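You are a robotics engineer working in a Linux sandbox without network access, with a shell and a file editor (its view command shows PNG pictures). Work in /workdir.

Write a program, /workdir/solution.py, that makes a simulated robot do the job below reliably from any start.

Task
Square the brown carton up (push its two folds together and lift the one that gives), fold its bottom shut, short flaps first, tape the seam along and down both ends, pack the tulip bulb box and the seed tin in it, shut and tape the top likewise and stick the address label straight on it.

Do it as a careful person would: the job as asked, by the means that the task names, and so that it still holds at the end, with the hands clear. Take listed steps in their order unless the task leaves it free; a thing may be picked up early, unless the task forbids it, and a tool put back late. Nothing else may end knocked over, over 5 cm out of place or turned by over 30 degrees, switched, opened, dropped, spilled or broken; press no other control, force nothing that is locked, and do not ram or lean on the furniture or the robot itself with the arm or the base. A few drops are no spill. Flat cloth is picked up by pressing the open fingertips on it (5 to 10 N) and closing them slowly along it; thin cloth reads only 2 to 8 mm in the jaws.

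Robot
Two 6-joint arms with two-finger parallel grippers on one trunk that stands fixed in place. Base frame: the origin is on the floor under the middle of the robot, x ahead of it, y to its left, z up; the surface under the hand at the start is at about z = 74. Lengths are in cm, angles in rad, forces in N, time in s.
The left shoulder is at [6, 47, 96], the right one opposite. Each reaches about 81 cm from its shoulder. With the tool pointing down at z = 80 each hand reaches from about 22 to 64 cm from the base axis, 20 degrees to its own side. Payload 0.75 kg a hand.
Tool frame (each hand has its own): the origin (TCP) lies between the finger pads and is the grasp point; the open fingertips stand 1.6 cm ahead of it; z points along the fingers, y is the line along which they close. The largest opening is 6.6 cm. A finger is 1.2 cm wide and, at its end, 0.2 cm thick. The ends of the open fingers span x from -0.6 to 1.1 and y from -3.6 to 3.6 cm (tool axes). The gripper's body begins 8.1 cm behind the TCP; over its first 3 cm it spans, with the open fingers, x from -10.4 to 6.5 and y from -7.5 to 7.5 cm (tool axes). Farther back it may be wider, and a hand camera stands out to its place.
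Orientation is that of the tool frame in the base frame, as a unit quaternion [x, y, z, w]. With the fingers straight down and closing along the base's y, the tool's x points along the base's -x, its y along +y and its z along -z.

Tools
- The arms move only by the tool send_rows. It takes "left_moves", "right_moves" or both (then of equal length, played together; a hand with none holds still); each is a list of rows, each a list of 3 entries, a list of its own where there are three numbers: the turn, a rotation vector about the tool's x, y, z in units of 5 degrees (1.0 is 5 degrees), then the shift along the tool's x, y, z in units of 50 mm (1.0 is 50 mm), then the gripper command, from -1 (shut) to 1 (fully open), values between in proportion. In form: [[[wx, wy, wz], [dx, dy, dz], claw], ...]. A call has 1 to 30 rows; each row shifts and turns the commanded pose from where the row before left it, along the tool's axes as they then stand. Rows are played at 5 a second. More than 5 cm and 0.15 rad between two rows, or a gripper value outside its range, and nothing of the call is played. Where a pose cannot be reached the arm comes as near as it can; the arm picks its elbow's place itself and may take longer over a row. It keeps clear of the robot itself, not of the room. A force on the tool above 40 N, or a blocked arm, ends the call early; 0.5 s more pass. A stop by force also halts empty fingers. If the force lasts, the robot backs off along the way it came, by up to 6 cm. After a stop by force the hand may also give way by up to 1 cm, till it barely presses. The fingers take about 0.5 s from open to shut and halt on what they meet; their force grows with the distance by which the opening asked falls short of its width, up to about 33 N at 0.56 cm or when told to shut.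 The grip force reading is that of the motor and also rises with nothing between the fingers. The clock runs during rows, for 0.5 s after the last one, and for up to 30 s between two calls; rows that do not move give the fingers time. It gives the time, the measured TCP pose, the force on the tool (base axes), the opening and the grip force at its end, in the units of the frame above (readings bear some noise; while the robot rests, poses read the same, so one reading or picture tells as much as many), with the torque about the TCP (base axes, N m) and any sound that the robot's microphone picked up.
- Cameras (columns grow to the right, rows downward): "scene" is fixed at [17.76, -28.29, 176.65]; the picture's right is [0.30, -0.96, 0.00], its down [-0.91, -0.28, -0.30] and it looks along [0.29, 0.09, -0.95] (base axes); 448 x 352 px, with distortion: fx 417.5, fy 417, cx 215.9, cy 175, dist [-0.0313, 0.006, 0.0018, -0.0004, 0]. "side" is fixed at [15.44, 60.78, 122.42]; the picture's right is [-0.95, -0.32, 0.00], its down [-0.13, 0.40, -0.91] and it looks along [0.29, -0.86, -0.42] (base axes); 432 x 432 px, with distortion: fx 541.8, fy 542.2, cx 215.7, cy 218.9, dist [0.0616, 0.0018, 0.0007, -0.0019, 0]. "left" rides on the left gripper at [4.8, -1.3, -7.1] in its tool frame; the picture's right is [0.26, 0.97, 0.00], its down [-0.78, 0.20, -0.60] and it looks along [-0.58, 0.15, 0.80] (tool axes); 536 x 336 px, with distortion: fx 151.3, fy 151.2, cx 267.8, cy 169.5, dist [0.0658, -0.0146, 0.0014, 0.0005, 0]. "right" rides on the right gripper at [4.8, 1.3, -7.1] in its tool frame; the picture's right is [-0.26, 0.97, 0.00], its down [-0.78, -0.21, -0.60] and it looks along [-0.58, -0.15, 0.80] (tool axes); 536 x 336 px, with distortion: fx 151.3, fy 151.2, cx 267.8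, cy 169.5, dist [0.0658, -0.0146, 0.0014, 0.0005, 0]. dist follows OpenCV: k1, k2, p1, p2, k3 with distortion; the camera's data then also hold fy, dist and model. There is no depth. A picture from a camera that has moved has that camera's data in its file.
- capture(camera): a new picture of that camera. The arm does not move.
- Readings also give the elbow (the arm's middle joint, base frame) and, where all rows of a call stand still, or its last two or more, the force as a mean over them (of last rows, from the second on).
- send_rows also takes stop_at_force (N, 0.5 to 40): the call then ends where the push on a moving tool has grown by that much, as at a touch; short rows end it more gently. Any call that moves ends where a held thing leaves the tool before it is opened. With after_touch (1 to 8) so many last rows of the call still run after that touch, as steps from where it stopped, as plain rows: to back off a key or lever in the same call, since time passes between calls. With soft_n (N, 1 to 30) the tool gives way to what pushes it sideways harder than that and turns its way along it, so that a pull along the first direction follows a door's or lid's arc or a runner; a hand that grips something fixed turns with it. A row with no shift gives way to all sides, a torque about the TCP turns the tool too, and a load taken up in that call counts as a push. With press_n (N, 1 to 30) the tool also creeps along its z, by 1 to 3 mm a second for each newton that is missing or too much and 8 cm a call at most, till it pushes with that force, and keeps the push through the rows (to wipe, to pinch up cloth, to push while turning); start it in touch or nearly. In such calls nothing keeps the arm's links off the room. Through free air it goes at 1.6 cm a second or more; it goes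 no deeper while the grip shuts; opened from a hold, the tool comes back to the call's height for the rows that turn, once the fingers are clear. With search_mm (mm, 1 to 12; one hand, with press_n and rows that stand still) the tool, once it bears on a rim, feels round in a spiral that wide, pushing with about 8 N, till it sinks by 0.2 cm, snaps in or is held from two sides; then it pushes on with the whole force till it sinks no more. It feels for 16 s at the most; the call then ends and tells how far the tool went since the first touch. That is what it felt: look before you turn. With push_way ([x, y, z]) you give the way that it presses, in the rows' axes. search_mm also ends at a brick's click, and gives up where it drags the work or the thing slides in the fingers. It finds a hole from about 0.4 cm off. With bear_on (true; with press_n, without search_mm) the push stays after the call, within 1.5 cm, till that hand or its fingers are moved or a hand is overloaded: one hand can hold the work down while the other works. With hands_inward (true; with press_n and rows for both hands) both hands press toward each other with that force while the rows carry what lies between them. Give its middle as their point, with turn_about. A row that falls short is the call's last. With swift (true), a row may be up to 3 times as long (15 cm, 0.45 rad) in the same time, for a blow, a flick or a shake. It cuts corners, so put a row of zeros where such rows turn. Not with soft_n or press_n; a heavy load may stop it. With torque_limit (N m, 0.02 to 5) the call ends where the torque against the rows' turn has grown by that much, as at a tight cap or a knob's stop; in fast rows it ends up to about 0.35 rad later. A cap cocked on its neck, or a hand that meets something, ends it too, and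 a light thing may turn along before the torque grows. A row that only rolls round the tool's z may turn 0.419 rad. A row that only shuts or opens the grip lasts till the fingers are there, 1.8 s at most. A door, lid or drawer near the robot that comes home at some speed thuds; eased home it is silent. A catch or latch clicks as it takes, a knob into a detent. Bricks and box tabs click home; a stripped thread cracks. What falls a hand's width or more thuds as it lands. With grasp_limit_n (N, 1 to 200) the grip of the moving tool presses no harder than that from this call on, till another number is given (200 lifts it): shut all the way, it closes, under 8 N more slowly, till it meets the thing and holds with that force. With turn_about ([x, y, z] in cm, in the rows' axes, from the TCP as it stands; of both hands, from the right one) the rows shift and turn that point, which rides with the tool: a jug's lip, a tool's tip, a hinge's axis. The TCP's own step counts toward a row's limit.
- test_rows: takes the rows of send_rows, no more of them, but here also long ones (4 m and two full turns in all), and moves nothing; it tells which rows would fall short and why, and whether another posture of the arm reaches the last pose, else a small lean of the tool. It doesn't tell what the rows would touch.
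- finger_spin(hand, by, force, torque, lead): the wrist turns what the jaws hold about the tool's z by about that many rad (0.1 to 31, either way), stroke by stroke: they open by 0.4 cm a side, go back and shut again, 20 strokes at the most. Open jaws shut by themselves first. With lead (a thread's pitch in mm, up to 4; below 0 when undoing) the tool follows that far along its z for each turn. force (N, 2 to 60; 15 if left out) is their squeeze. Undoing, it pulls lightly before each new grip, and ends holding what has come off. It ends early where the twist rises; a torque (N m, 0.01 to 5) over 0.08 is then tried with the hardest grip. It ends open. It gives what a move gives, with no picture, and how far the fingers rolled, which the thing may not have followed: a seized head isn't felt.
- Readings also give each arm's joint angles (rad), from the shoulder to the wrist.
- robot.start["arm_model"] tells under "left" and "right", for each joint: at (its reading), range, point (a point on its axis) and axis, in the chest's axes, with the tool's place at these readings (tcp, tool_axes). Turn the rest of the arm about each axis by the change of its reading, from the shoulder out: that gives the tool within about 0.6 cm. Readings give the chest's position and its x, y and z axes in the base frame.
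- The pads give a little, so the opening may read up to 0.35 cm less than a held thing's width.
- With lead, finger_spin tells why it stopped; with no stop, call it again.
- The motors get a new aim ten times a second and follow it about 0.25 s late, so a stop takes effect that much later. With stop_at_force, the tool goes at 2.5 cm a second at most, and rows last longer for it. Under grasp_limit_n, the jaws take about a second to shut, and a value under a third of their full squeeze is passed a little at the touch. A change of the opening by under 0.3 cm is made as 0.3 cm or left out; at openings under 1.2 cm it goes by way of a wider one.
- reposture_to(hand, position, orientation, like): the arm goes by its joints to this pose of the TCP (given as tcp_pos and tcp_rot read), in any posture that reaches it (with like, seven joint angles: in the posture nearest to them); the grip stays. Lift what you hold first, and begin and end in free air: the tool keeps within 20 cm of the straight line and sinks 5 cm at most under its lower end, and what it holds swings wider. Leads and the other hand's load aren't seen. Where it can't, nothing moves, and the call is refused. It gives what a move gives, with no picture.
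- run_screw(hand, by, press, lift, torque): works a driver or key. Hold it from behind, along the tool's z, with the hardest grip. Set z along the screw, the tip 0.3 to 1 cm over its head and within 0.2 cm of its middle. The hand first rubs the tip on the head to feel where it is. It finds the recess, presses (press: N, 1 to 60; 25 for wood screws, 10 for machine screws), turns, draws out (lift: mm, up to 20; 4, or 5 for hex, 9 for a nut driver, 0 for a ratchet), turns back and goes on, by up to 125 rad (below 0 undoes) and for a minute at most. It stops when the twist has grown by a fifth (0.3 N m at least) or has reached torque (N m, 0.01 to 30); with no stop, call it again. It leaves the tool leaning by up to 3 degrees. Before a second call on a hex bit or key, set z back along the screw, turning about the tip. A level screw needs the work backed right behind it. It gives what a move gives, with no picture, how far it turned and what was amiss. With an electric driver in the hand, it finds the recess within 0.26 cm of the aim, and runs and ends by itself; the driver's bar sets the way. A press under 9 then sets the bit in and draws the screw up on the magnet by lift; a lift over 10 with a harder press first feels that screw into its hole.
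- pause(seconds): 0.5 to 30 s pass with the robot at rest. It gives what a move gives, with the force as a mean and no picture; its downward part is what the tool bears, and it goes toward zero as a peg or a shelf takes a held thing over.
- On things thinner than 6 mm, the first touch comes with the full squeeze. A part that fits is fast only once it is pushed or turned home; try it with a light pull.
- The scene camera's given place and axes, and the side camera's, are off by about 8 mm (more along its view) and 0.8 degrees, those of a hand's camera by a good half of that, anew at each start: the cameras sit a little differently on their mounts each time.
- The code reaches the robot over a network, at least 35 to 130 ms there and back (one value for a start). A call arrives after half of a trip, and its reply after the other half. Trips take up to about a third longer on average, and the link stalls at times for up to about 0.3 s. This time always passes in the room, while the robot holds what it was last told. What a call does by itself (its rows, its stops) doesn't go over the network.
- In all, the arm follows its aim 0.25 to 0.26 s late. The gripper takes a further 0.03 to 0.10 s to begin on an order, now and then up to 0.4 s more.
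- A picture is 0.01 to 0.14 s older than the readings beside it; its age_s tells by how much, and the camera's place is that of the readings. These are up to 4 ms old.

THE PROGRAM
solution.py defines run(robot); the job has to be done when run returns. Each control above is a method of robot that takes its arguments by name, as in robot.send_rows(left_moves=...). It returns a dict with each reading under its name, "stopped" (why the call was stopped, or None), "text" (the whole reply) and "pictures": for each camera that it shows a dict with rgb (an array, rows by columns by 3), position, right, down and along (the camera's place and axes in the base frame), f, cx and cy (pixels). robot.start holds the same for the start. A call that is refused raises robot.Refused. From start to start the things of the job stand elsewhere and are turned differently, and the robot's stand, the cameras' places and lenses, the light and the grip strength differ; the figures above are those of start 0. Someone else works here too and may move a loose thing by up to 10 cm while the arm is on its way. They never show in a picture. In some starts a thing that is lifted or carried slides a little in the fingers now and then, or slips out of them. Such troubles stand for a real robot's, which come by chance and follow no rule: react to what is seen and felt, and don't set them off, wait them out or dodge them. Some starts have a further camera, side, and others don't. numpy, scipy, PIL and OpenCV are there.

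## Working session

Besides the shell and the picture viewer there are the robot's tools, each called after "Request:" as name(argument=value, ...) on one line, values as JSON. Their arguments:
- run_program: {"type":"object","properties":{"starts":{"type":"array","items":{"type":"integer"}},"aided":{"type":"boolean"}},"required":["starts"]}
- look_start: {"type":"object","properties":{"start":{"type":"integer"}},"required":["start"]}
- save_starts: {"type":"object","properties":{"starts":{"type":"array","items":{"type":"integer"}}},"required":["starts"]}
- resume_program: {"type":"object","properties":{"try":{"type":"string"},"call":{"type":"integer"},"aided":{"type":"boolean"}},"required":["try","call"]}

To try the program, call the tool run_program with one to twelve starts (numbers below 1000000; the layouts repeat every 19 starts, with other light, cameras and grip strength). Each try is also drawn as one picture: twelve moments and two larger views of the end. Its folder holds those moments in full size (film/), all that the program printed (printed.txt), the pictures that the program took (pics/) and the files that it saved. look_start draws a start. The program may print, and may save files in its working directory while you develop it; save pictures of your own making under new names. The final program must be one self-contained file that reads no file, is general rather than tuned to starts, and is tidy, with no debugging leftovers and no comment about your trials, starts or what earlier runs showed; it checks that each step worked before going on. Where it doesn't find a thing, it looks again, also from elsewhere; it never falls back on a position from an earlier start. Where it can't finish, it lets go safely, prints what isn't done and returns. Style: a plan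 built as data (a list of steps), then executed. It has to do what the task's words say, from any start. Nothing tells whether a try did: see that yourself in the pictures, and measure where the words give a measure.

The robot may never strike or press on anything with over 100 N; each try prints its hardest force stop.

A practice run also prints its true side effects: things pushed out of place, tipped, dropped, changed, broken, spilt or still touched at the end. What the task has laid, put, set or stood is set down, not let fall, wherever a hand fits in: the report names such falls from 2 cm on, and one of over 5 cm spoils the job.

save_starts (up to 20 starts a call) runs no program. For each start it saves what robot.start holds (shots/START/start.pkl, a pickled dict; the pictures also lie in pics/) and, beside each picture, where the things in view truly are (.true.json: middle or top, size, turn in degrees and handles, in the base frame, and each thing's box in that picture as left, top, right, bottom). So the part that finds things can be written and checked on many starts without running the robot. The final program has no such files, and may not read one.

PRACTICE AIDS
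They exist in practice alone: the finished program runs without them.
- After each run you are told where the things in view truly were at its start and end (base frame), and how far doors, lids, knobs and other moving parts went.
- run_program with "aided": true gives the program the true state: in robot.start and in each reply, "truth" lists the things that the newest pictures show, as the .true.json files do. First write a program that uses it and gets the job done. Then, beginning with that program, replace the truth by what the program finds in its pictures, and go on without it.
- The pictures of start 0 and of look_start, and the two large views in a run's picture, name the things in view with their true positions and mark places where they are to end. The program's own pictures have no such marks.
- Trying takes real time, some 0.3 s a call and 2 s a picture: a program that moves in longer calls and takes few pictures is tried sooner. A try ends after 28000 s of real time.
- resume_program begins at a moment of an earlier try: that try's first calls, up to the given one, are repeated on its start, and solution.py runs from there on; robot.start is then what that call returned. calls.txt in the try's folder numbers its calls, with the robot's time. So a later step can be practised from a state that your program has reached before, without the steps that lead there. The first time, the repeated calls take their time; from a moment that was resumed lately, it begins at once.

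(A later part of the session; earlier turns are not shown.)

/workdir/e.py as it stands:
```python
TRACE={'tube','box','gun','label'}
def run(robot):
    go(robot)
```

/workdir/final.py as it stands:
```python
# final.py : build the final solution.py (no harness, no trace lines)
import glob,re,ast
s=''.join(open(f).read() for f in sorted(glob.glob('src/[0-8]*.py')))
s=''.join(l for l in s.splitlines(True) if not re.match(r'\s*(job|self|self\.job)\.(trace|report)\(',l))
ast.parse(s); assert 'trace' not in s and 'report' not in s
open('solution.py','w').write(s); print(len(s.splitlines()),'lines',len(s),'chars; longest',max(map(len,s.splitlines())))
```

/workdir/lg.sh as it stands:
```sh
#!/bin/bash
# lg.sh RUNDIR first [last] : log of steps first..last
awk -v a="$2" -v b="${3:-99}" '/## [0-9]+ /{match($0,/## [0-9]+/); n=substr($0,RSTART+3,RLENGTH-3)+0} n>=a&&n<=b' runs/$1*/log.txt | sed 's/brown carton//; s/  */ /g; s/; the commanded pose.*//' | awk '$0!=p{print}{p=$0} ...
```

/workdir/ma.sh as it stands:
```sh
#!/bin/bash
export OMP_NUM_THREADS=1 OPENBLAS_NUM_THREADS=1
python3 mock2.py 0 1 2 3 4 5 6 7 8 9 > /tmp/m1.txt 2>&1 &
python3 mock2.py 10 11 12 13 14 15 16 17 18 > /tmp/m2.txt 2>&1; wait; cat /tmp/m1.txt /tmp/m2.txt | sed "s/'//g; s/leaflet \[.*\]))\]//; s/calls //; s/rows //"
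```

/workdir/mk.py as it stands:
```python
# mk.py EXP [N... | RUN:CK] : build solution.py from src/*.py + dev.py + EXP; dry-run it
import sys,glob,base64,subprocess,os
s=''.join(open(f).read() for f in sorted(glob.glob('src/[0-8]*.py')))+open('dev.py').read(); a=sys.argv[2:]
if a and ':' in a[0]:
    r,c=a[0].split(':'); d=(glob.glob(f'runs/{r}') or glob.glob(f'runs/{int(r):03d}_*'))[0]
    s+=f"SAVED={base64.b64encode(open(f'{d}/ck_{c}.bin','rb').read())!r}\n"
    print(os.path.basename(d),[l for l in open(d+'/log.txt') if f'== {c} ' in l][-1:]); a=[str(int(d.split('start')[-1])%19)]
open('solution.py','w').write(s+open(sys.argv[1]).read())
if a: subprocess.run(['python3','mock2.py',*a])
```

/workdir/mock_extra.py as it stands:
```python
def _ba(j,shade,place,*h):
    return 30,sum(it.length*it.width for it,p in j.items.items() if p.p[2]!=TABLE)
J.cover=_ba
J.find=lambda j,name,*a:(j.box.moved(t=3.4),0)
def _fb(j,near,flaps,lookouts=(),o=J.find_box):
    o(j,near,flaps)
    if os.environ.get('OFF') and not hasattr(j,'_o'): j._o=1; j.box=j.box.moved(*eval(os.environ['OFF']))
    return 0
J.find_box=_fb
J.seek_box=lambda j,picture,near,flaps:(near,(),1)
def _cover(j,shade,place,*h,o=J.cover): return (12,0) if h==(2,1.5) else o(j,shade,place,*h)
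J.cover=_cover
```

Request:
run_program(starts=[292,308,309,310,311,312], aided=true)

```text
start 292: the program ran to its end; ended at 484 s after 305 calls; force stops 0; side effects: order carton back bottom is still touched; order carton front bottom is still touched; picture: runs/150_start292/film.png
truly, at the start (base frame, cm): brown carton middle [35.8, -10.6, 74.2], turned -88.0 degrees; tulip bulb box middle [29.3, 10.2, 77.5], turned 1.0 degrees; brown carton inside top [31.4, -10.8, 81.8], turned -88.0 degrees; seed tin middle [27.2, 18.5, 77.7], turned -98.0 degrees; address label middle [48.2, 11.4, 81.5], turned -112.0 degrees; label feeder middle [50.6, 10.4, 77.7], turned -112.0 degrees; brown carton left wall middle [35.7, -7.6, 74.8], turned to 2.0 degrees (shut 90.0, open 0.0); brown carton left top flap middle [44.2, -7.2, 74.8], turned to 0.0 degrees (shut 90.0, open 0.0); brown carton left bottom flap middle [27.2, -7.9, 74.8], turned to 0.0 degrees (shut 90.0, open 0.0); brown carton front bottom flap middle [26.9, -10.9, 74.2], turned to 0.0 degrees (shut 90.0, open 0.0); brown carton front top flap middle [44.7, -10.2, 74.2], turned to 0.0 degrees (shut 90.0, open 0.0); brown carton back bottom flap middle [27.5, -25.9, 75.1], turned to 0.0 degrees (shut 90.0, open 0.0); brown carton back wall middle [36.4, -25.6, 75.1], turned to 178.0 degrees (shut 90.0, open 0.0); brown carton right bottom flap middle [28.0, -28.9, 74.4], turned to -0.0 degrees (shut 90.0, open 0.0); brown carton right wall middle [36.5, -28.6, 74.4], turned to 2.0 degrees (shut 90.0, open 0.0); brown carton back top flap middle [45.3, -25.2, 75.1], turned to 0.0 degrees (shut 90.0, open 0.0)
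truly, at the end (base frame, cm): brown carton middle [29.6, -15.4, 86.6], turned -55.0 degrees; tulip bulb box middle [39.7, 32.2, 77.5], turned 2.0 degrees; brown carton inside top [35.9, -11.1, 91.1], turned -55.0 degrees; seed tin middle [25.6, 32.1, 77.7], turned -99.0 degrees; address label middle [48.2, 11.4, 81.5], turned -112.0 degrees; brown carton right bottom flap middle [39.9, -16.7, 91.3], turned to 90.0 degrees (shut 90.0, open 0.0); brown carton back bottom flap middle [39.2, -9.0, 91.7], turned to 90.3 degrees (shut 90.0, open 0.0); brown carton front bottom flap middle [32.7, -13.3, 91.8], turned to 89.0 degrees (shut 90.0, open 0.0); brown carton right wall middle [42.1, -19.9, 86.6], turned to 89.0 degrees (shut 90.0, open 0.0); brown carton back wall middle [42.3, -6.8, 86.6], turned to 91.0 degrees (shut 90.0, open 0.0); brown carton left bottom flap middle [32.0, -5.5, 91.3], turned to 90.0 degrees (shut 90.0, open 0.0); brown carton right top flap middle [42.1, -19.9, 78.1], turned to -0.0 degrees (shut 90.0, open 0.0); brown carton left wall middle [29.8, -2.4, 86.6], turned to 89.0 degrees (shut 90.0, open 0.0); brown carton back top flap middle [42.3, -6.9, 77.8], turned to 0.4 degrees (shut 90.0, open 0.0); brown carton front top flap middle [29.8, -15.3, 77.8], turned to 3.4 degrees (shut 90.0, open 0.0); brown carton left top flap middle [29.8, -2.4, 78.1], turned to 0.0 degrees (shut 90.0, open 0.0)
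truly, parts that move: brown carton left wall turns from 90 (shut) to 0 (open) degrees: 2 at the start, 2 to 131.3 on the way, 89 at the end; brown carton left top flap turns from 90 (shut) to 0 (open) degrees: 0 at the start, 0 to 0 on the way, 0 at the end; brown carton left bottom flap turns from 90 (shut) to 0 (open) degrees: 0 at the start, 0 to 93.7 on the way, 90 at the end; brown carton front bottom flap turns from 90 (shut) to 0 (open) degrees: 0 at the start, -6.1 to 90.3 on the way, 89 at the end; brown carton front top flap turns from 90 (shut) to 0 (open) degrees: 0 at the start, 0 to 5.3 on the way, 3.4 at the end; brown carton back bottom flap turns from 90 (shut) to 0 (open) degrees: 0 at the start, -10.8 to 90.6 on the way, 90.3 at the end; brown carton back wall turns from 90 (shut) to 0 (open) degrees: 178 at the start, 48.7 to 178 on the way, 91 at the end; brown carton right bottom flap turns from 90 (shut) to 0 (open) degrees: -0 at the start, -0 to 134.5 on the way, 90 at the end

start 308: the program ran to its end; ended at 486 s after 312 calls; force stops 0; side effects: order carton back bottom is still touched; order carton front bottom is still touched; picture: runs/150_start308/film.png
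truly, at the start (base frame, cm): brown carton middle [36.9, -9.4, 74.2], turned -96.0 degrees; tulip bulb box middle [34.3, 11.4, 77.5], turned -30.0 degrees; brown carton inside top [32.4, -8.9, 81.8], turned -96.0 degrees; seed tin middle [30.4, 23.0, 77.7], turned 141.0 degrees; address label middle [55.1, 17.2, 81.5], turned -88.0 degrees; brown carton back wall middle [35.3, -24.3, 75.1], turned to 178.0 degrees (shut 90.0, open 0.0); brown carton back bottom flap middle [26.4, -23.3, 75.1], turned to 0.0 degrees (shut 90.0, open 0.0); brown carton front bottom flap middle [28.0, -8.4, 74.2], turned to 0.0 degrees (shut 90.0, open 0.0); brown carton left wall middle [37.2, -6.4, 74.8], turned to 2.0 degrees (shut 90.0, open 0.0); brown carton left bottom flap middle [28.8, -5.5, 74.8], turned to 0.0 degrees (shut 90.0, open 0.0); brown carton back top flap middle [44.1, -25.2, 75.1], turned to 0.0 degrees (shut 90.0, open 0.0); brown carton front top flap middle [45.7, -10.3, 74.2], turned to 0.0 degrees (shut 90.0, open 0.0); brown carton left top flap middle [45.6, -7.3, 74.8], turned to 0.0 degrees (shut 90.0, open 0.0); label feeder middle [57.7, 17.3, 77.7], turned -88.0 degrees; red tape gun middle [47.1, -46.5, 76.9], turned 25.0 degrees
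truly, at the end (base frame, cm): brown carton middle [29.9, -15.3, 86.6], turned -56.0 degrees; tulip bulb box middle [43.3, 30.4, 77.5], turned -30.0 degrees; brown carton inside top [36.3, -10.9, 91.1], turned -56.0 degrees; seed tin middle [29.5, 30.0, 77.7], turned 142.0 degrees; address label middle [55.1, 17.2, 81.5], turned -88.0 degrees; brown carton right bottom flap middle [40.3, -16.7, 91.3], turned to 90.0 degrees (shut 90.0, open 0.0); brown carton back bottom flap middle [39.7, -9.0, 91.7], turned to 90.3 degrees (shut 90.0, open 0.0); brown carton front bottom flap middle [33.1, -13.1, 91.7], turned to 89.7 degrees (shut 90.0, open 0.0); brown carton back wall middle [42.8, -6.9, 86.6], turned to 91.5 degrees (shut 90.0, open 0.0); brown carton left bottom flap middle [32.4, -5.5, 91.3], turned to 90.0 degrees (shut 90.0, open 0.0); brown carton right top flap middle [42.4, -19.9, 78.1], turned to -0.1 degrees (shut 90.0, open 0.0); brown carton left wall middle [30.4, -2.3, 86.6], turned to 88.5 degrees (shut 90.0, open 0.0); brown carton back top flap middle [42.8, -6.9, 77.8], turned to -0.5 degrees (shut 90.0, open 0.0); brown carton front top flap middle [30.1, -15.2, 77.8], turned to 3.0 degrees (shut 90.0, open 0.0); brown carton left top flap middle [30.4, -2.3, 78.2], turned to 0.0 degrees (shut 90.0, open 0.0); red tape gun middle [47.1, -46.5, 76.9], turned 25.0 degrees
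truly, parts that move: brown carton back wall turns from 90 (shut) to 0 (open) degrees: 178 at the start, 50.5 to 178 on the way, 91.5 at the end; brown carton back bottom flap turns from 90 (shut) to 0 (open) degrees: 0 at the start, -9.8 to 90.7 on the way, 90.3 at the end; brown carton front bottom flap turns from 90 (shut) to 0 (open) degrees: 0 at the start, -1.5 to 90.3 on the way, 89.7 at the end; brown carton left wall turns from 90 (shut) to 0 (open) degrees: 2 at the start, 2 to 129.5 on the way, 88.5 at the end; brown carton left bottom flap turns from 90 (shut) to 0 (open) degrees: 0 at the start, 0 to 97.3 on the way, 90 at the end; brown carton back top flap turns from 90 (shut) to 0 (open) degrees: 0 at the start, -1.3 to 0.9 on the way, -0.5 at the end; brown carton front top flap turns from 90 (shut) to 0 (open) degrees: 0 at the start, 0 to 3.9 on the way, 3 at the end; brown carton left top flap turns from 90 (shut) to 0 (open) degrees: 0 at the start, 0 to 0 on the way, 0 at the end
Trouble with 'push the folds together and lift one': the fold did not give

start 309: the program ran to its end; ended at 461 s after 284 calls; force stops 0; side effects: order carton back bottom is still touched; order carton front bottom is still touched; picture: runs/150_start309/film.png
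truly, at the start (base frame, cm): brown carton middle [38.9, -20.7, 74.2], turned -83.0 degrees; tulip bulb box middle [37.7, 1.1, 77.5], turned -22.0 degrees; brown carton inside top [34.4, -21.3, 81.8], turned -83.0 degrees; seed tin middle [34.9, 12.7, 77.7], turned 31.0 degrees; address label middle [59.1, 3.6, 81.5], turned -65.0 degrees; brown carton left wall middle [38.5, -17.8, 74.8], turned to 2.0 degrees (shut 90.0, open 0.0); brown carton left bottom flap middle [30.1, -18.7, 74.8], turned to 0.0 degrees (shut 90.0, open 0.0); brown carton left top flap middle [47.0, -16.8, 74.8], turned to 0.0 degrees (shut 90.0, open 0.0); label feeder middle [61.5, 4.7, 77.7], turned -65.0 degrees; brown carton back wall middle [40.6, -35.6, 75.1], turned to 178.0 degrees (shut 90.0, open 0.0); brown carton right wall middle [41.0, -38.6, 74.4], turned to 2.0 degrees (shut 90.0, open 0.0); brown carton back top flap middle [49.5, -34.6, 75.1], turned to 0.0 degrees (shut 90.0, open 0.0); brown carton front bottom flap middle [30.1, -21.8, 74.2], turned to 0.0 degrees (shut 90.0, open 0.0); brown carton back bottom flap middle [31.8, -36.7, 75.1], turned to 0.0 degrees (shut 90.0, open 0.0); brown carton front top flap middle [47.7, -19.7, 74.2], turned to 0.0 degrees (shut 90.0, open 0.0); brown carton right bottom flap middle [32.5, -39.6, 74.4], turned to -0.0 degrees (shut 90.0, open 0.0)
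truly, at the end (base frame, cm): brown carton middle [30.7, -15.5, 86.6], turned -59.0 degrees; tulip bulb box middle [50.2, 19.7, 77.5], turned -23.0 degrees; brown carton inside top [37.3, -11.5, 91.1], turned -59.0 degrees; seed tin middle [36.3, 29.7, 77.7], turned 31.0 degrees; address label middle [59.1, 3.6, 81.5], turned -65.0 degrees; brown carton right bottom flap middle [41.1, -17.5, 91.3], turned to 90.0 degrees (shut 90.0, open 0.0); brown carton back bottom flap middle [40.8, -9.9, 91.7], turned to 90.3 degrees (shut 90.0, open 0.0); brown carton front bottom flap middle [34.0, -13.6, 91.7], turned to 89.5 degrees (shut 90.0, open 0.0); brown carton right wall middle [43.0, -20.8, 86.6], turned to 88.1 degrees (shut 90.0, open 0.0); brown carton back wall middle [44.1, -7.9, 86.6], turned to 91.9 degrees (shut 90.0, open 0.0); brown carton left bottom flap middle [33.7, -5.9, 91.3], turned to 90.0 degrees (shut 90.0, open 0.0); brown carton right top flap middle [43.0, -20.9, 78.2], turned to -0.0 degrees (shut 90.0, open 0.0); brown carton left wall middle [31.8, -2.6, 86.6], turned to 88.1 degrees (shut 90.0, open 0.0); brown carton front top flap middle [30.9, -15.5, 77.8], turned to 2.3 degrees (shut 90.0, open 0.0); brown carton back top flap middle [44.0, -8.0, 77.8], turned to 0.5 degrees (shut 90.0, open 0.0); brown carton left top flap middle [31.8, -2.6, 78.2], turned to 0.0 degrees (shut 90.0, open 0.0)
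truly, parts that move: brown carton left wall turns from 90 (shut) to 0 (open) degrees: 2 at the start, 2 to 130.3 on the way, 88.1 at the end; brown carton left bottom flap turns from 90 (shut) to 0 (open) degrees: 0 at the start, 0 to 95 on the way, 90 at the end; brown carton left top flap turns from 90 (shut) to 0 (open) degrees: 0 at the start, 0 to 0 on the way, 0 at the end; brown carton back wall turns from 90 (shut) to 0 (open) degrees: 178 at the start, 49.7 to 178 on the way, 91.9 at the end; brown carton right wall turns from 90 (shut) to 0 (open) degrees: 2 at the start, 2 to 130.3 on the way, 88.1 at the end; brown carton back top flap turns from 90 (shut) to 0 (open) degrees: 0 at the start, 0 to 3.7 on the way, 0.5 at the end; brown carton front bottom flap turns from 90 (shut) to 0 (open) degrees: 0 at the start, -1.5 to 90.3 on the way, 89.5 at the end; brown carton back bottom flap turns from 90 (shut) to 0 (open) degrees: 0 at the start, -7.3 to 90.4 on the way, 90.3 at the end

start 310: the program ran to its end; ended at 481 s after 306 calls; force stops 0; side effects: order carton left bottom is still touched; order carton back bottom is still touched; order carton front bottom is still touched; picture: runs/150_start310/film.png
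truly, at the start (base frame, cm): brown carton middle [36.5, -21.0, 74.2], turned -82.0 degrees; tulip bulb box middle [28.7, 4.3, 77.5], turned -4.0 degrees; brown carton inside top [32.1, -21.6, 81.8], turned -82.0 degrees; seed tin middle [24.1, 14.9, 77.7], turned 22.0 degrees; address label middle [47.0, 12.0, 81.5], turned -66.0 degrees; label feeder middle [49.3, 13.1, 77.7], turned -66.0 degrees; brown carton left wall middle [36.1, -18.0, 74.8], turned to 2.0 degrees (shut 90.0, open 0.0); brown carton left bottom flap middle [27.7, -19.2, 74.8], turned to 0.0 degrees (shut 90.0, open 0.0); brown carton left top flap middle [44.5, -16.8, 74.8], turned to 0.0 degrees (shut 90.0, open 0.0); brown carton front bottom flap middle [27.7, -22.2, 74.2], turned to 0.0 degrees (shut 90.0, open 0.0); brown carton front top flap middle [45.3, -19.7, 74.2], turned to 0.0 degrees (shut 90.0, open 0.0); brown carton back wall middle [38.6, -35.8, 75.1], turned to 178.0 degrees (shut 90.0, open 0.0); brown carton back bottom flap middle [29.8, -37.0, 75.1], turned to 0.0 degrees (shut 90.0, open 0.0); brown carton back top flap middle [47.4, -34.6, 75.1], turned to 0.0 degrees (shut 90.0, open 0.0); brown carton right wall middle [39.0, -38.8, 74.4], turned to 2.0 degrees (shut 90.0, open 0.0); brown carton right bottom flap middle [30.6, -40.0, 74.4], turned to -0.0 degrees (shut 90.0, open 0.0)
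truly, at the end (base frame, cm): brown carton middle [30.0, -14.7, 86.6], turned -55.0 degrees; tulip bulb box middle [37.1, 30.2, 77.5], turned -3.0 degrees; brown carton inside top [36.4, -10.3, 91.1], turned -55.0 degrees; seed tin middle [23.3, 28.1, 77.7], turned 21.0 degrees; address label middle [47.0, 12.0, 81.5], turned -66.0 degrees; brown carton right bottom flap middle [40.4, -16.1, 91.3], turned to 90.0 degrees (shut 90.0, open 0.0); brown carton back bottom flap middle [39.7, -8.4, 91.7], turned to 90.3 degrees (shut 90.0, open 0.0); brown carton front bottom flap middle [33.2, -12.5, 91.7], turned to 90.2 degrees (shut 90.0, open 0.0); brown carton right wall middle [42.5, -19.3, 86.6], turned to 88.5 degrees (shut 90.0, open 0.0); brown carton back wall middle [42.9, -6.3, 86.6], turned to 91.5 degrees (shut 90.0, open 0.0); brown carton left bottom flap middle [32.5, -4.9, 91.3], turned to 90.1 degrees (shut 90.0, open 0.0); brown carton right top flap middle [42.5, -19.3, 78.2], turned to -0.0 degrees (shut 90.0, open 0.0); brown carton left wall middle [30.4, -1.7, 86.6], turned to 88.5 degrees (shut 90.0, open 0.0); brown carton back top flap middle [42.9, -6.2, 77.8], turned to -0.9 degrees (shut 90.0, open 0.0); brown carton front top flap middle [30.2, -14.6, 77.8], turned to 2.1 degrees (shut 90.0, open 0.0); brown carton left top flap middle [30.4, -1.7, 78.1], turned to 0.0 degrees (shut 90.0, open 0.0)
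truly, parts that move: brown carton left wall turns from 90 (shut) to 0 (open) degrees: 2 at the start, 2 to 133 on the way, 88.5 at the end; brown carton left bottom flap turns from 90 (shut) to 0 (open) degrees: 0 at the start, 0 to 95.5 on the way, 90.1 at the end; brown carton left top flap turns from 90 (shut) to 0 (open) degrees: 0 at the start, 0 to 0 on the way, 0 at the end; brown carton front bottom flap turns from 90 (shut) to 0 (open) degrees: 0 at the start, -2.2 to 90.3 on the way, 90.2 at the end; brown carton front top flap turns from 90 (shut) to 0 (open) degrees: 0 at the start, -0.3 to 2.8 on the way, 2.1 at the end; brown carton back wall turns from 90 (shut) to 0 (open) degrees: 178 at the start, 47 to 178 on the way, 91.5 at the end; brown carton back bottom flap turns from 90 (shut) to 0 (open) degrees: 0 at the start, -11 to 90.5 on the way, 90.3 at the end; brown carton back top flap turns from 90 (shut) to 0 (open) degrees: 0 at the start, -1.5 to 1.2 on the way, -0.9 at the end

start 311: the program ran to its end; ended at 502 s after 309 calls; force stops 1, the hardest at 42 N; side effects: order carton back bottom is still touched; order carton front bottom is still touched; picture: runs/150_start311/film.png
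truly, at the start (base frame, cm): brown carton middle [35.8, -10.6, 74.2], turned -88.0 degrees; tulip bulb box middle [29.3, 10.2, 77.5], turned 1.0 degrees; brown carton inside top [31.4, -10.8, 81.8], turned -88.0 degrees; seed tin middle [27.2, 18.5, 77.7], turned -98.0 degrees; address label middle [48.2, 11.4, 81.5], turned -112.0 degrees; label feeder middle [50.6, 10.4, 77.7], turned -112.0 degrees; brown carton left bottom flap middle [27.2, -7.9, 74.8], turned to 0.0 degrees (shut 90.0, open 0.0); brown carton left wall middle [35.7, -7.6, 74.8], turned to 2.0 degrees (shut 90.0, open 0.0); brown carton front bottom flap middle [26.9, -10.9, 74.2], turned to 0.0 degrees (shut 90.0, open 0.0); brown carton left top flap middle [44.2, -7.2, 74.8], turned to 0.0 degrees (shut 90.0, open 0.0); brown carton back bottom flap middle [27.5, -25.9, 75.1], turned to 0.0 degrees (shut 90.0, open 0.0); brown carton back wall middle [36.4, -25.6, 75.1], turned to 178.0 degrees (shut 90.0, open 0.0); brown carton front top flap middle [44.7, -10.2, 74.2], turned to 0.0 degrees (shut 90.0, open 0.0); brown carton right bottom flap middle [28.0, -28.9, 74.4], turned to -0.0 degrees (shut 90.0, open 0.0); brown carton right wall middle [36.5, -28.6, 74.4], turned to 2.0 degrees (shut 90.0, open 0.0); brown carton back top flap middle [45.3, -25.2, 75.1], turned to 0.0 degrees (shut 90.0, open 0.0)
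truly, at the end (base frame, cm): brown carton middle [29.7, -15.0, 86.6], turned -56.0 degrees; tulip bulb box middle [39.7, 32.0, 77.5], turned 1.0 degrees; brown carton inside top [36.1, -10.7, 91.1], turned -56.0 degrees; seed tin middle [25.7, 32.0, 77.7], turned -98.0 degrees; address label middle [48.2, 11.4, 81.5], turned -112.0 degrees; brown carton right bottom flap middle [40.2, -16.6, 91.3], turned to 90.0 degrees (shut 90.0, open 0.0); brown carton back bottom flap middle [39.6, -9.0, 91.7], turned to 90.3 degrees (shut 90.0, open 0.0); brown carton front bottom flap middle [32.9, -12.9, 91.7], turned to 89.9 degrees (shut 90.0, open 0.0); brown carton right wall middle [42.2, -19.8, 86.6], turned to 87.9 degrees (shut 90.0, open 0.0); brown carton back wall middle [42.8, -6.9, 86.6], turned to 92.1 degrees (shut 90.0, open 0.0); brown carton left bottom flap middle [32.3, -5.3, 91.3], turned to 90.0 degrees (shut 90.0, open 0.0); brown carton right top flap middle [42.2, -19.8, 78.1], turned to -0.0 degrees (shut 90.0, open 0.0); brown carton left wall middle [30.3, -2.1, 86.6], turned to 87.9 degrees (shut 90.0, open 0.0); brown carton back top flap middle [42.8, -6.9, 77.8], turned to -0.5 degrees (shut 90.0, open 0.0); brown carton front top flap middle [29.9, -14.9, 77.8], turned to 2.7 degrees (shut 90.0, open 0.0); brown carton left top flap middle [30.3, -2.1, 78.2], turned to -0.2 degrees (shut 90.0, open 0.0)
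truly, parts that move: brown carton left bottom flap turns from 90 (shut) to 0 (open) degrees: 0 at the start, 0 to 94.5 on the way, 90 at the end; brown carton left wall turns from 90 (shut) to 0 (open) degrees: 2 at the start, 2 to 130.3 on the way, 87.9 at the end; brown carton front bottom flap turns from 90 (shut) to 0 (open) degrees: 0 at the start, -8.9 to 90.3 on the way, 89.9 at the end; brown carton left top flap turns from 90 (shut) to 0 (open) degrees: 0 at the start, -0.2 to 0 on the way, -0.2 at the end; brown carton back bottom flap turns from 90 (shut) to 0 (open) degrees: 0 at the start, -11.1 to 90.3 on the way, 90.3 at the end; brown carton back wall turns from 90 (shut) to 0 (open) degrees: 178 at the start, 49.7 to 178 on the way, 92.1 at the end; brown carton front top flap turns from 90 (shut) to 0 (open) degrees: 0 at the start, -0.2 to 4.7 on the way, 2.7 at the end; brown carton right bottom flap turns from 90 (shut) to 0 (open) degrees: -0 at the start, -0 to 130.7 on the way, 90 at the end
Trouble with 'fold the bottom's short flaps': stopped in row 4 (right hand): the force on the tool passed its limit at 42 N (the readings are from after the stop); the commanded pose is now the measured one

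start 312: the program ran to its end; ended at 467 s after 287 calls; force stops 0; side effects: order carton back bottom is still touched; order carton front bottom is still touched; picture: runs/150_start312/film.png
truly, at the start (base frame, cm): brown carton middle [38.8, -20.0, 74.2], turned -81.0 degrees; tulip bulb box middle [27.4, 3.6, 77.5], turned -33.0 degrees; brown carton inside top [34.4, -20.7, 81.8], turned -81.0 degrees; seed tin middle [31.5, 17.3, 77.7], turned -39.0 degrees; address label middle [48.3, 6.1, 81.5], turned -85.0 degrees; label feeder middle [50.9, 6.3, 77.7], turned -85.0 degrees; brown carton left bottom flap middle [30.0, -18.3, 74.8], turned to 0.0 degrees (shut 90.0, open 0.0); brown carton front bottom flap middle [30.1, -21.4, 74.2], turned to 0.0 degrees (shut 90.0, open 0.0); brown carton left wall middle [38.4, -17.1, 74.8], turned to 2.0 degrees (shut 90.0, open 0.0); brown carton back bottom flap middle [32.3, -36.2, 75.1], turned to 0.0 degrees (shut 90.0, open 0.0); brown carton back wall middle [41.1, -34.9, 75.1], turned to 178.0 degrees (shut 90.0, open 0.0); brown carton left top flap middle [46.8, -15.8, 74.8], turned to 0.0 degrees (shut 90.0, open 0.0); brown carton front top flap middle [47.6, -18.7, 74.2], turned to 0.0 degrees (shut 90.0, open 0.0); brown carton back top flap middle [49.9, -33.5, 75.1], turned to 0.0 degrees (shut 90.0, open 0.0); red tape gun middle [37.5, -54.9, 76.9], turned -2.0 degrees
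truly, at the end (base frame, cm): brown carton middle [30.2, -14.7, 86.6], turned -57.0 degrees; tulip bulb box middle [45.8, 24.1, 77.5], turned -33.0 degrees; brown carton inside top [36.7, -10.6, 91.1], turned -57.0 degrees; seed tin middle [31.6, 29.9, 77.7], turned -39.0 degrees; address label middle [48.3, 6.1, 81.5], turned -85.0 degrees; brown carton right bottom flap middle [40.6, -16.5, 91.3], turned to 90.0 degrees (shut 90.0, open 0.0); brown carton back bottom flap middle [40.2, -8.9, 91.7], turned to 90.3 degrees (shut 90.0, open 0.0); brown carton front bottom flap middle [33.5, -12.7, 91.7], turned to 89.8 degrees (shut 90.0, open 0.0); brown carton right wall middle [42.6, -19.8, 86.6], turned to 88.4 degrees (shut 90.0, open 0.0); brown carton back wall middle [43.4, -6.8, 86.6], turned to 91.6 degrees (shut 90.0, open 0.0); brown carton left bottom flap middle [33.1, -5.0, 91.3], turned to 90.0 degrees (shut 90.0, open 0.0); brown carton right top flap middle [42.6, -19.8, 78.2], turned to -0.0 degrees (shut 90.0, open 0.0); brown carton left wall middle [31.1, -1.7, 86.6], turned to 88.4 degrees (shut 90.0, open 0.0); brown carton front top flap middle [30.4, -14.6, 77.8], turned to 2.3 degrees (shut 90.0, open 0.0); brown carton back top flap middle [43.4, -6.8, 77.8], turned to -0.1 degrees (shut 90.0, open 0.0); brown carton left top flap middle [31.1, -1.7, 78.2], turned to 0.0 degrees (shut 90.0, open 0.0)
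truly, parts that move: brown carton left bottom flap turns from 90 (shut) to 0 (open) degrees: 0 at the start, 0 to 96.6 on the way, 90 at the end; brown carton front bottom flap turns from 90 (shut) to 0 (open) degrees: 0 at the start, -1.5 to 90.3 on the way, 89.8 at the end; brown carton left wall turns from 90 (shut) to 0 (open) degrees: 2 at the start, 2 to 126.3 on the way, 88.4 at the end; brown carton back bottom flap turns from 90 (shut) to 0 (open) degrees: 0 at the start, -16 to 90.6 on the way, 90.3 at the end; brown carton back wall turns from 90 (shut) to 0 (open) degrees: 178 at the start, 53.7 to 178 on the way, 91.6 at the end; brown carton left top flap turns from 90 (shut) to 0 (open) degrees: 0 at the start, 0 to 0 on the way, 0 at the end; brown carton front top flap turns from 90 (shut) to 0 (open) degrees: 0 at the start, -1.3 to 2.5 on the way, 2.3 at the end; brown carton back top flap turns from 90 (shut) to 0 (open) degrees: 0 at the start, -0.3 to 3.6 on the way, -0.1 at the end
```

```bash
cd /workdir && python3 t92.py 150; W=170 ./lg.sh 150_start311 8 8
```

```text
150:292 max[] ly83.5 sh[12.3, 3.7] W[90, 89] | ds-0.1 dt-0.3 y1
150:308 max[] ly78.7 sh[12.6, 4.6] W[87, 87] | ds0.1 dt-0.2 y1
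150:309 max[] ly79.2 sh[11.9, 3.9] W[87, 87] | ds-0.1 dt-0.2 y1
150:310 max[] ly83.7 sh[5.3, 4.2] W[84, 87] | ds-0.0 dt-0.2 y2
150:311 max[] ly81.2 sh[8.5, -2.8, -0.8] W[89, 89] | ds-0.2 dt-0.3 y1
150:312 max[] ly74.8 sh[18.3, 4.7] W[85, 87] | ds-0.1 dt-0.1 y2
## 8 fold the bottom's short flaps
 see standing carton (35.5,-10.4,-64) [ 8.5 0.2 -2.8 -0.8 -0.9 0.2 -0. ] m=0.75 #207 | wall [-0.9 -6.9 -5.2] -0.8
 [ 216 ['stopped in row 4 (right hand): the force on the tool passed its limit at 42 N (the readings are from after the stop)
Trouble with 'fold the bottom's short flaps': stopped in row 4 (right hand): the force on the tool passed its limit at 42 N (the readings are from after the stop)
## 8 fold the bottom's short flaps
 see standing carton (36.5,-10.8,-58) [-2.8 -1.5 -2.8 -0.6 2.6 0.1 -0. ] m=0.69 #225 | wall [ 0.1 -7.6 -5.2] -0.1
 l tip [33.1 -5.4 95.9] err [-0.16 -0. 0.06] [ 0. 0.1 -0.6] F [-6. 9. -1.] w 6.6
 r tip [ 39.9 -16.2 95.9] err [ 0.4 -0.53 0.36] [ 0.3 -0.6 -0.5] F [ 5. -3. 0.] w 6.58
 frontB=-7 leftB=44 leftW=89 rightB=38 c=[ 36.4 -10.5 86.6] yaw=-58 ez=0.00 a=[ 0. 0. -1.]
 l tip [33.3 -5.7 91.4] err [ 0.17 -0.38 0.77] [-1. -0.7 -0.6] F [ 2. -4. 6.] w 6.6
 r tip [ 39.7 -15.9 91.4] err [-0.73 0.87 0.11] [0.7 0.2 0.5] F [0. 3. 6.] w 6.58
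 frontB=-7 leftB=86 leftW=89 rightB=93 c=[ 36.3 -10.5 86.6] yaw=-58 ez=0.00 a=[ 0. 0. -1.]
 see standing carton (36.5,-11.1,-59) [-0.8 -0.5 -2.3 53. 53. 0.1 -0. ] m=0.64 #240 | wall [ 0.1 -7.3 -5.2] -2.5
== 9 call 240 t 396
```

```bash
cd /workdir; python3 mk.py e.py; ./ma.sh 2>&1 | tail -22 | cut -c1-150; python3 final.py; python3 unused.py; rm -rf /tmp/src_151; cp -r src /tmp/src_151; cp solution.py /tmp/solution_151.py
```

```text
0 411 3247 17s {7.stand_carton r stand: 0.5} Trouble with fold the tops near long flap: the gap between the short flaps still shows Trouble with fold 
1 411 3261 17s {7.stand_carton r stand: 0.6} Trouble with fold the tops near long flap: the gap between the short flaps still shows Trouble with fold 
2 410 3220 17s {19.catch_far_flap r stand: -0.1} Trouble with fold the tops near long flap: the gap between the short flaps still shows Trouble with f
3 412 3254 17s {7.stand_carton r stand: 0.5, 19.catch_far_flap r stand: 0.6} Trouble with fold the tops near long flap: the gap between the short flap
4 397 3168 17s {7.stand_carton r stand: 0.5, 14.go r gun: 0.4} Trouble with fold the tops near long flap: the gap between the short flaps still shows 
5 411 3219 17s {7.stand_carton r stand: 0.5, 19.catch_far_flap r stand: 0.6} Trouble with fold the tops near long flap: the gap between the short flap
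6 412 3220 17s {7.stand_carton r stand: 0.3} Trouble with fold the tops near long flap: the gap between the short flaps still shows Trouble with fold 
7 412 3274 17s {13.return_gun r mount: 0.7} Trouble with fold the tops near long flap: the gap between the short flaps still shows Trouble with fold t
8 412 3228 16s {7.stand_carton r stand: 0.5, 19.catch_far_flap r stand: 0.6} Trouble with fold the tops near long flap: the gap between the short flap
9 398 3190 16s {7.stand_carton r stand: 0.7} Trouble with fold the tops near long flap: the gap between the short flaps still shows Trouble with fold 
10 413 3287 18s {} Trouble with fold the tops near long flap: the gap between the short flaps still shows Trouble with fold the tops near long flap: t
11 412 3201 17s {2.carry l feeder: 0.1, 7.stand_carton r mount: 0.5, 19.catch_far_flap r stand: 0.3} Trouble with fold the tops near long flap: the ga
12 411 3209 18s {19.catch_far_flap r stand: 0.6} Trouble with fold the tops near long flap: the gap between the short flaps still shows Trouble with f
13 415 3242 17s {7.stand_carton r room2: 0.0, 7.stand_carton r mount: -1.7, 19.stroke l room1: 0.02, 19.catch_far_flap r stand: -0.3} Trouble with fol
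14 412 3282 17s {7.stand_carton r mount: 0.4, 19.catch_far_flap r stand: 0.6} Trouble with fold the tops near long flap: the gap between the short fla
15 410 3314 17s {19.catch_far_flap r stand: 0.6} Trouble with fold the tops near long flap: the gap between the short flaps still shows Trouble with f
16 383 3131 16s {} Trouble with fold the tops near long flap: the gap between the short flaps still shows Trouble with fold the tops near long flap: t
17 410 3268 17s {6.overbend_carton l feeder: 0.5, 14.go l feeder: -0.1, 14.turn_over l feeder: 0.0, 17.shift_carton l feeder: 0.2, 19.catch_far_flap r
18 397 3205 16s {7.stand_carton r stand: 0.5} Trouble with fold the tops near long flap: the gap between the short flaps still shows Trouble with fold
2644 lines 123457 chars; longest 132
unused defs ['run', '__init__', '__init__', '__init__', '__init__', '__init__', '__init__', '__init__', '__init__', '__init__']
attrs set()
unused in search {'points'}
unused in label_strain {'pitch'}
undefined in let_go {'trouble'}
undefined in carry_out {'trouble'}
```

```bash
cd /workdir && grep -n "cover" mock2.py mock_extra.py | cut -c1-250
```

```text
mock_extra.py:3:J.cover=_ba
mock_extra.py:11:def _cover(j,shade,place,*h,o=J.cover): return (12,0) if h==(2,1.5) else o(j,shade,place,*h)
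mock_extra.py:12:J.cover=_cover
```

```bash
cd /workdir && sed -i 's/h==(2,1.5)/h==(2,1.4)/' mock_extra.py; python3 mk.py e.py; ./ma.sh 2>&1 | tail -19 | cut -c1-130; cat e.py
```

```text
0 450 3303 17s {7.stand_carton r stand: 0.5}
1 450 3309 19s {7.stand_carton r stand: 0.6}
2 449 3274 19s {25.take_label l stand: 0.4}
3 434 3178 19s {7.stand_carton r stand: 0.5}
4 419 3088 18s {7.stand_carton r stand: 0.5, 14.go r gun: 0.4}
5 450 3277 19s {7.stand_carton r stand: 0.5}
6 434 3146 19s {7.stand_carton r stand: 0.3}
7 434 3195 20s {13.return_gun r mount: 0.7, 23.return_gun r mount: 0.7}
8 434 3151 19s {7.stand_carton r stand: 0.5}
9 420 3120 18s {7.stand_carton r stand: 0.7}
10 435 3208 17s {}
11 451 3268 19s {2.carry l feeder: 0.1, 7.stand_carton r mount: 0.5}
12 433 3140 20s {}
13 437 3183 19s {7.stand_carton r room2: 0.0, 7.stand_carton r mount: -1.7, 19.stroke l room1: 0.02, 20.shift_hold l room1: 0.01, 
14 434 3205 18s {7.stand_carton r mount: 0.4}
15 432 3240 19s {}
16 422 3171 19s {}
17 432 3204 20s {6.overbend_carton l feeder: 0.5, 14.go l feeder: -0.1, 14.turn_over l feeder: 0.0, 17.shift_carton l feeder: 0.2,
18 436 3248 19s {7.stand_carton r stand: 0.5}
TRACE={'tube','box','gun','label'}
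def run(robot):
    go(robot)
```

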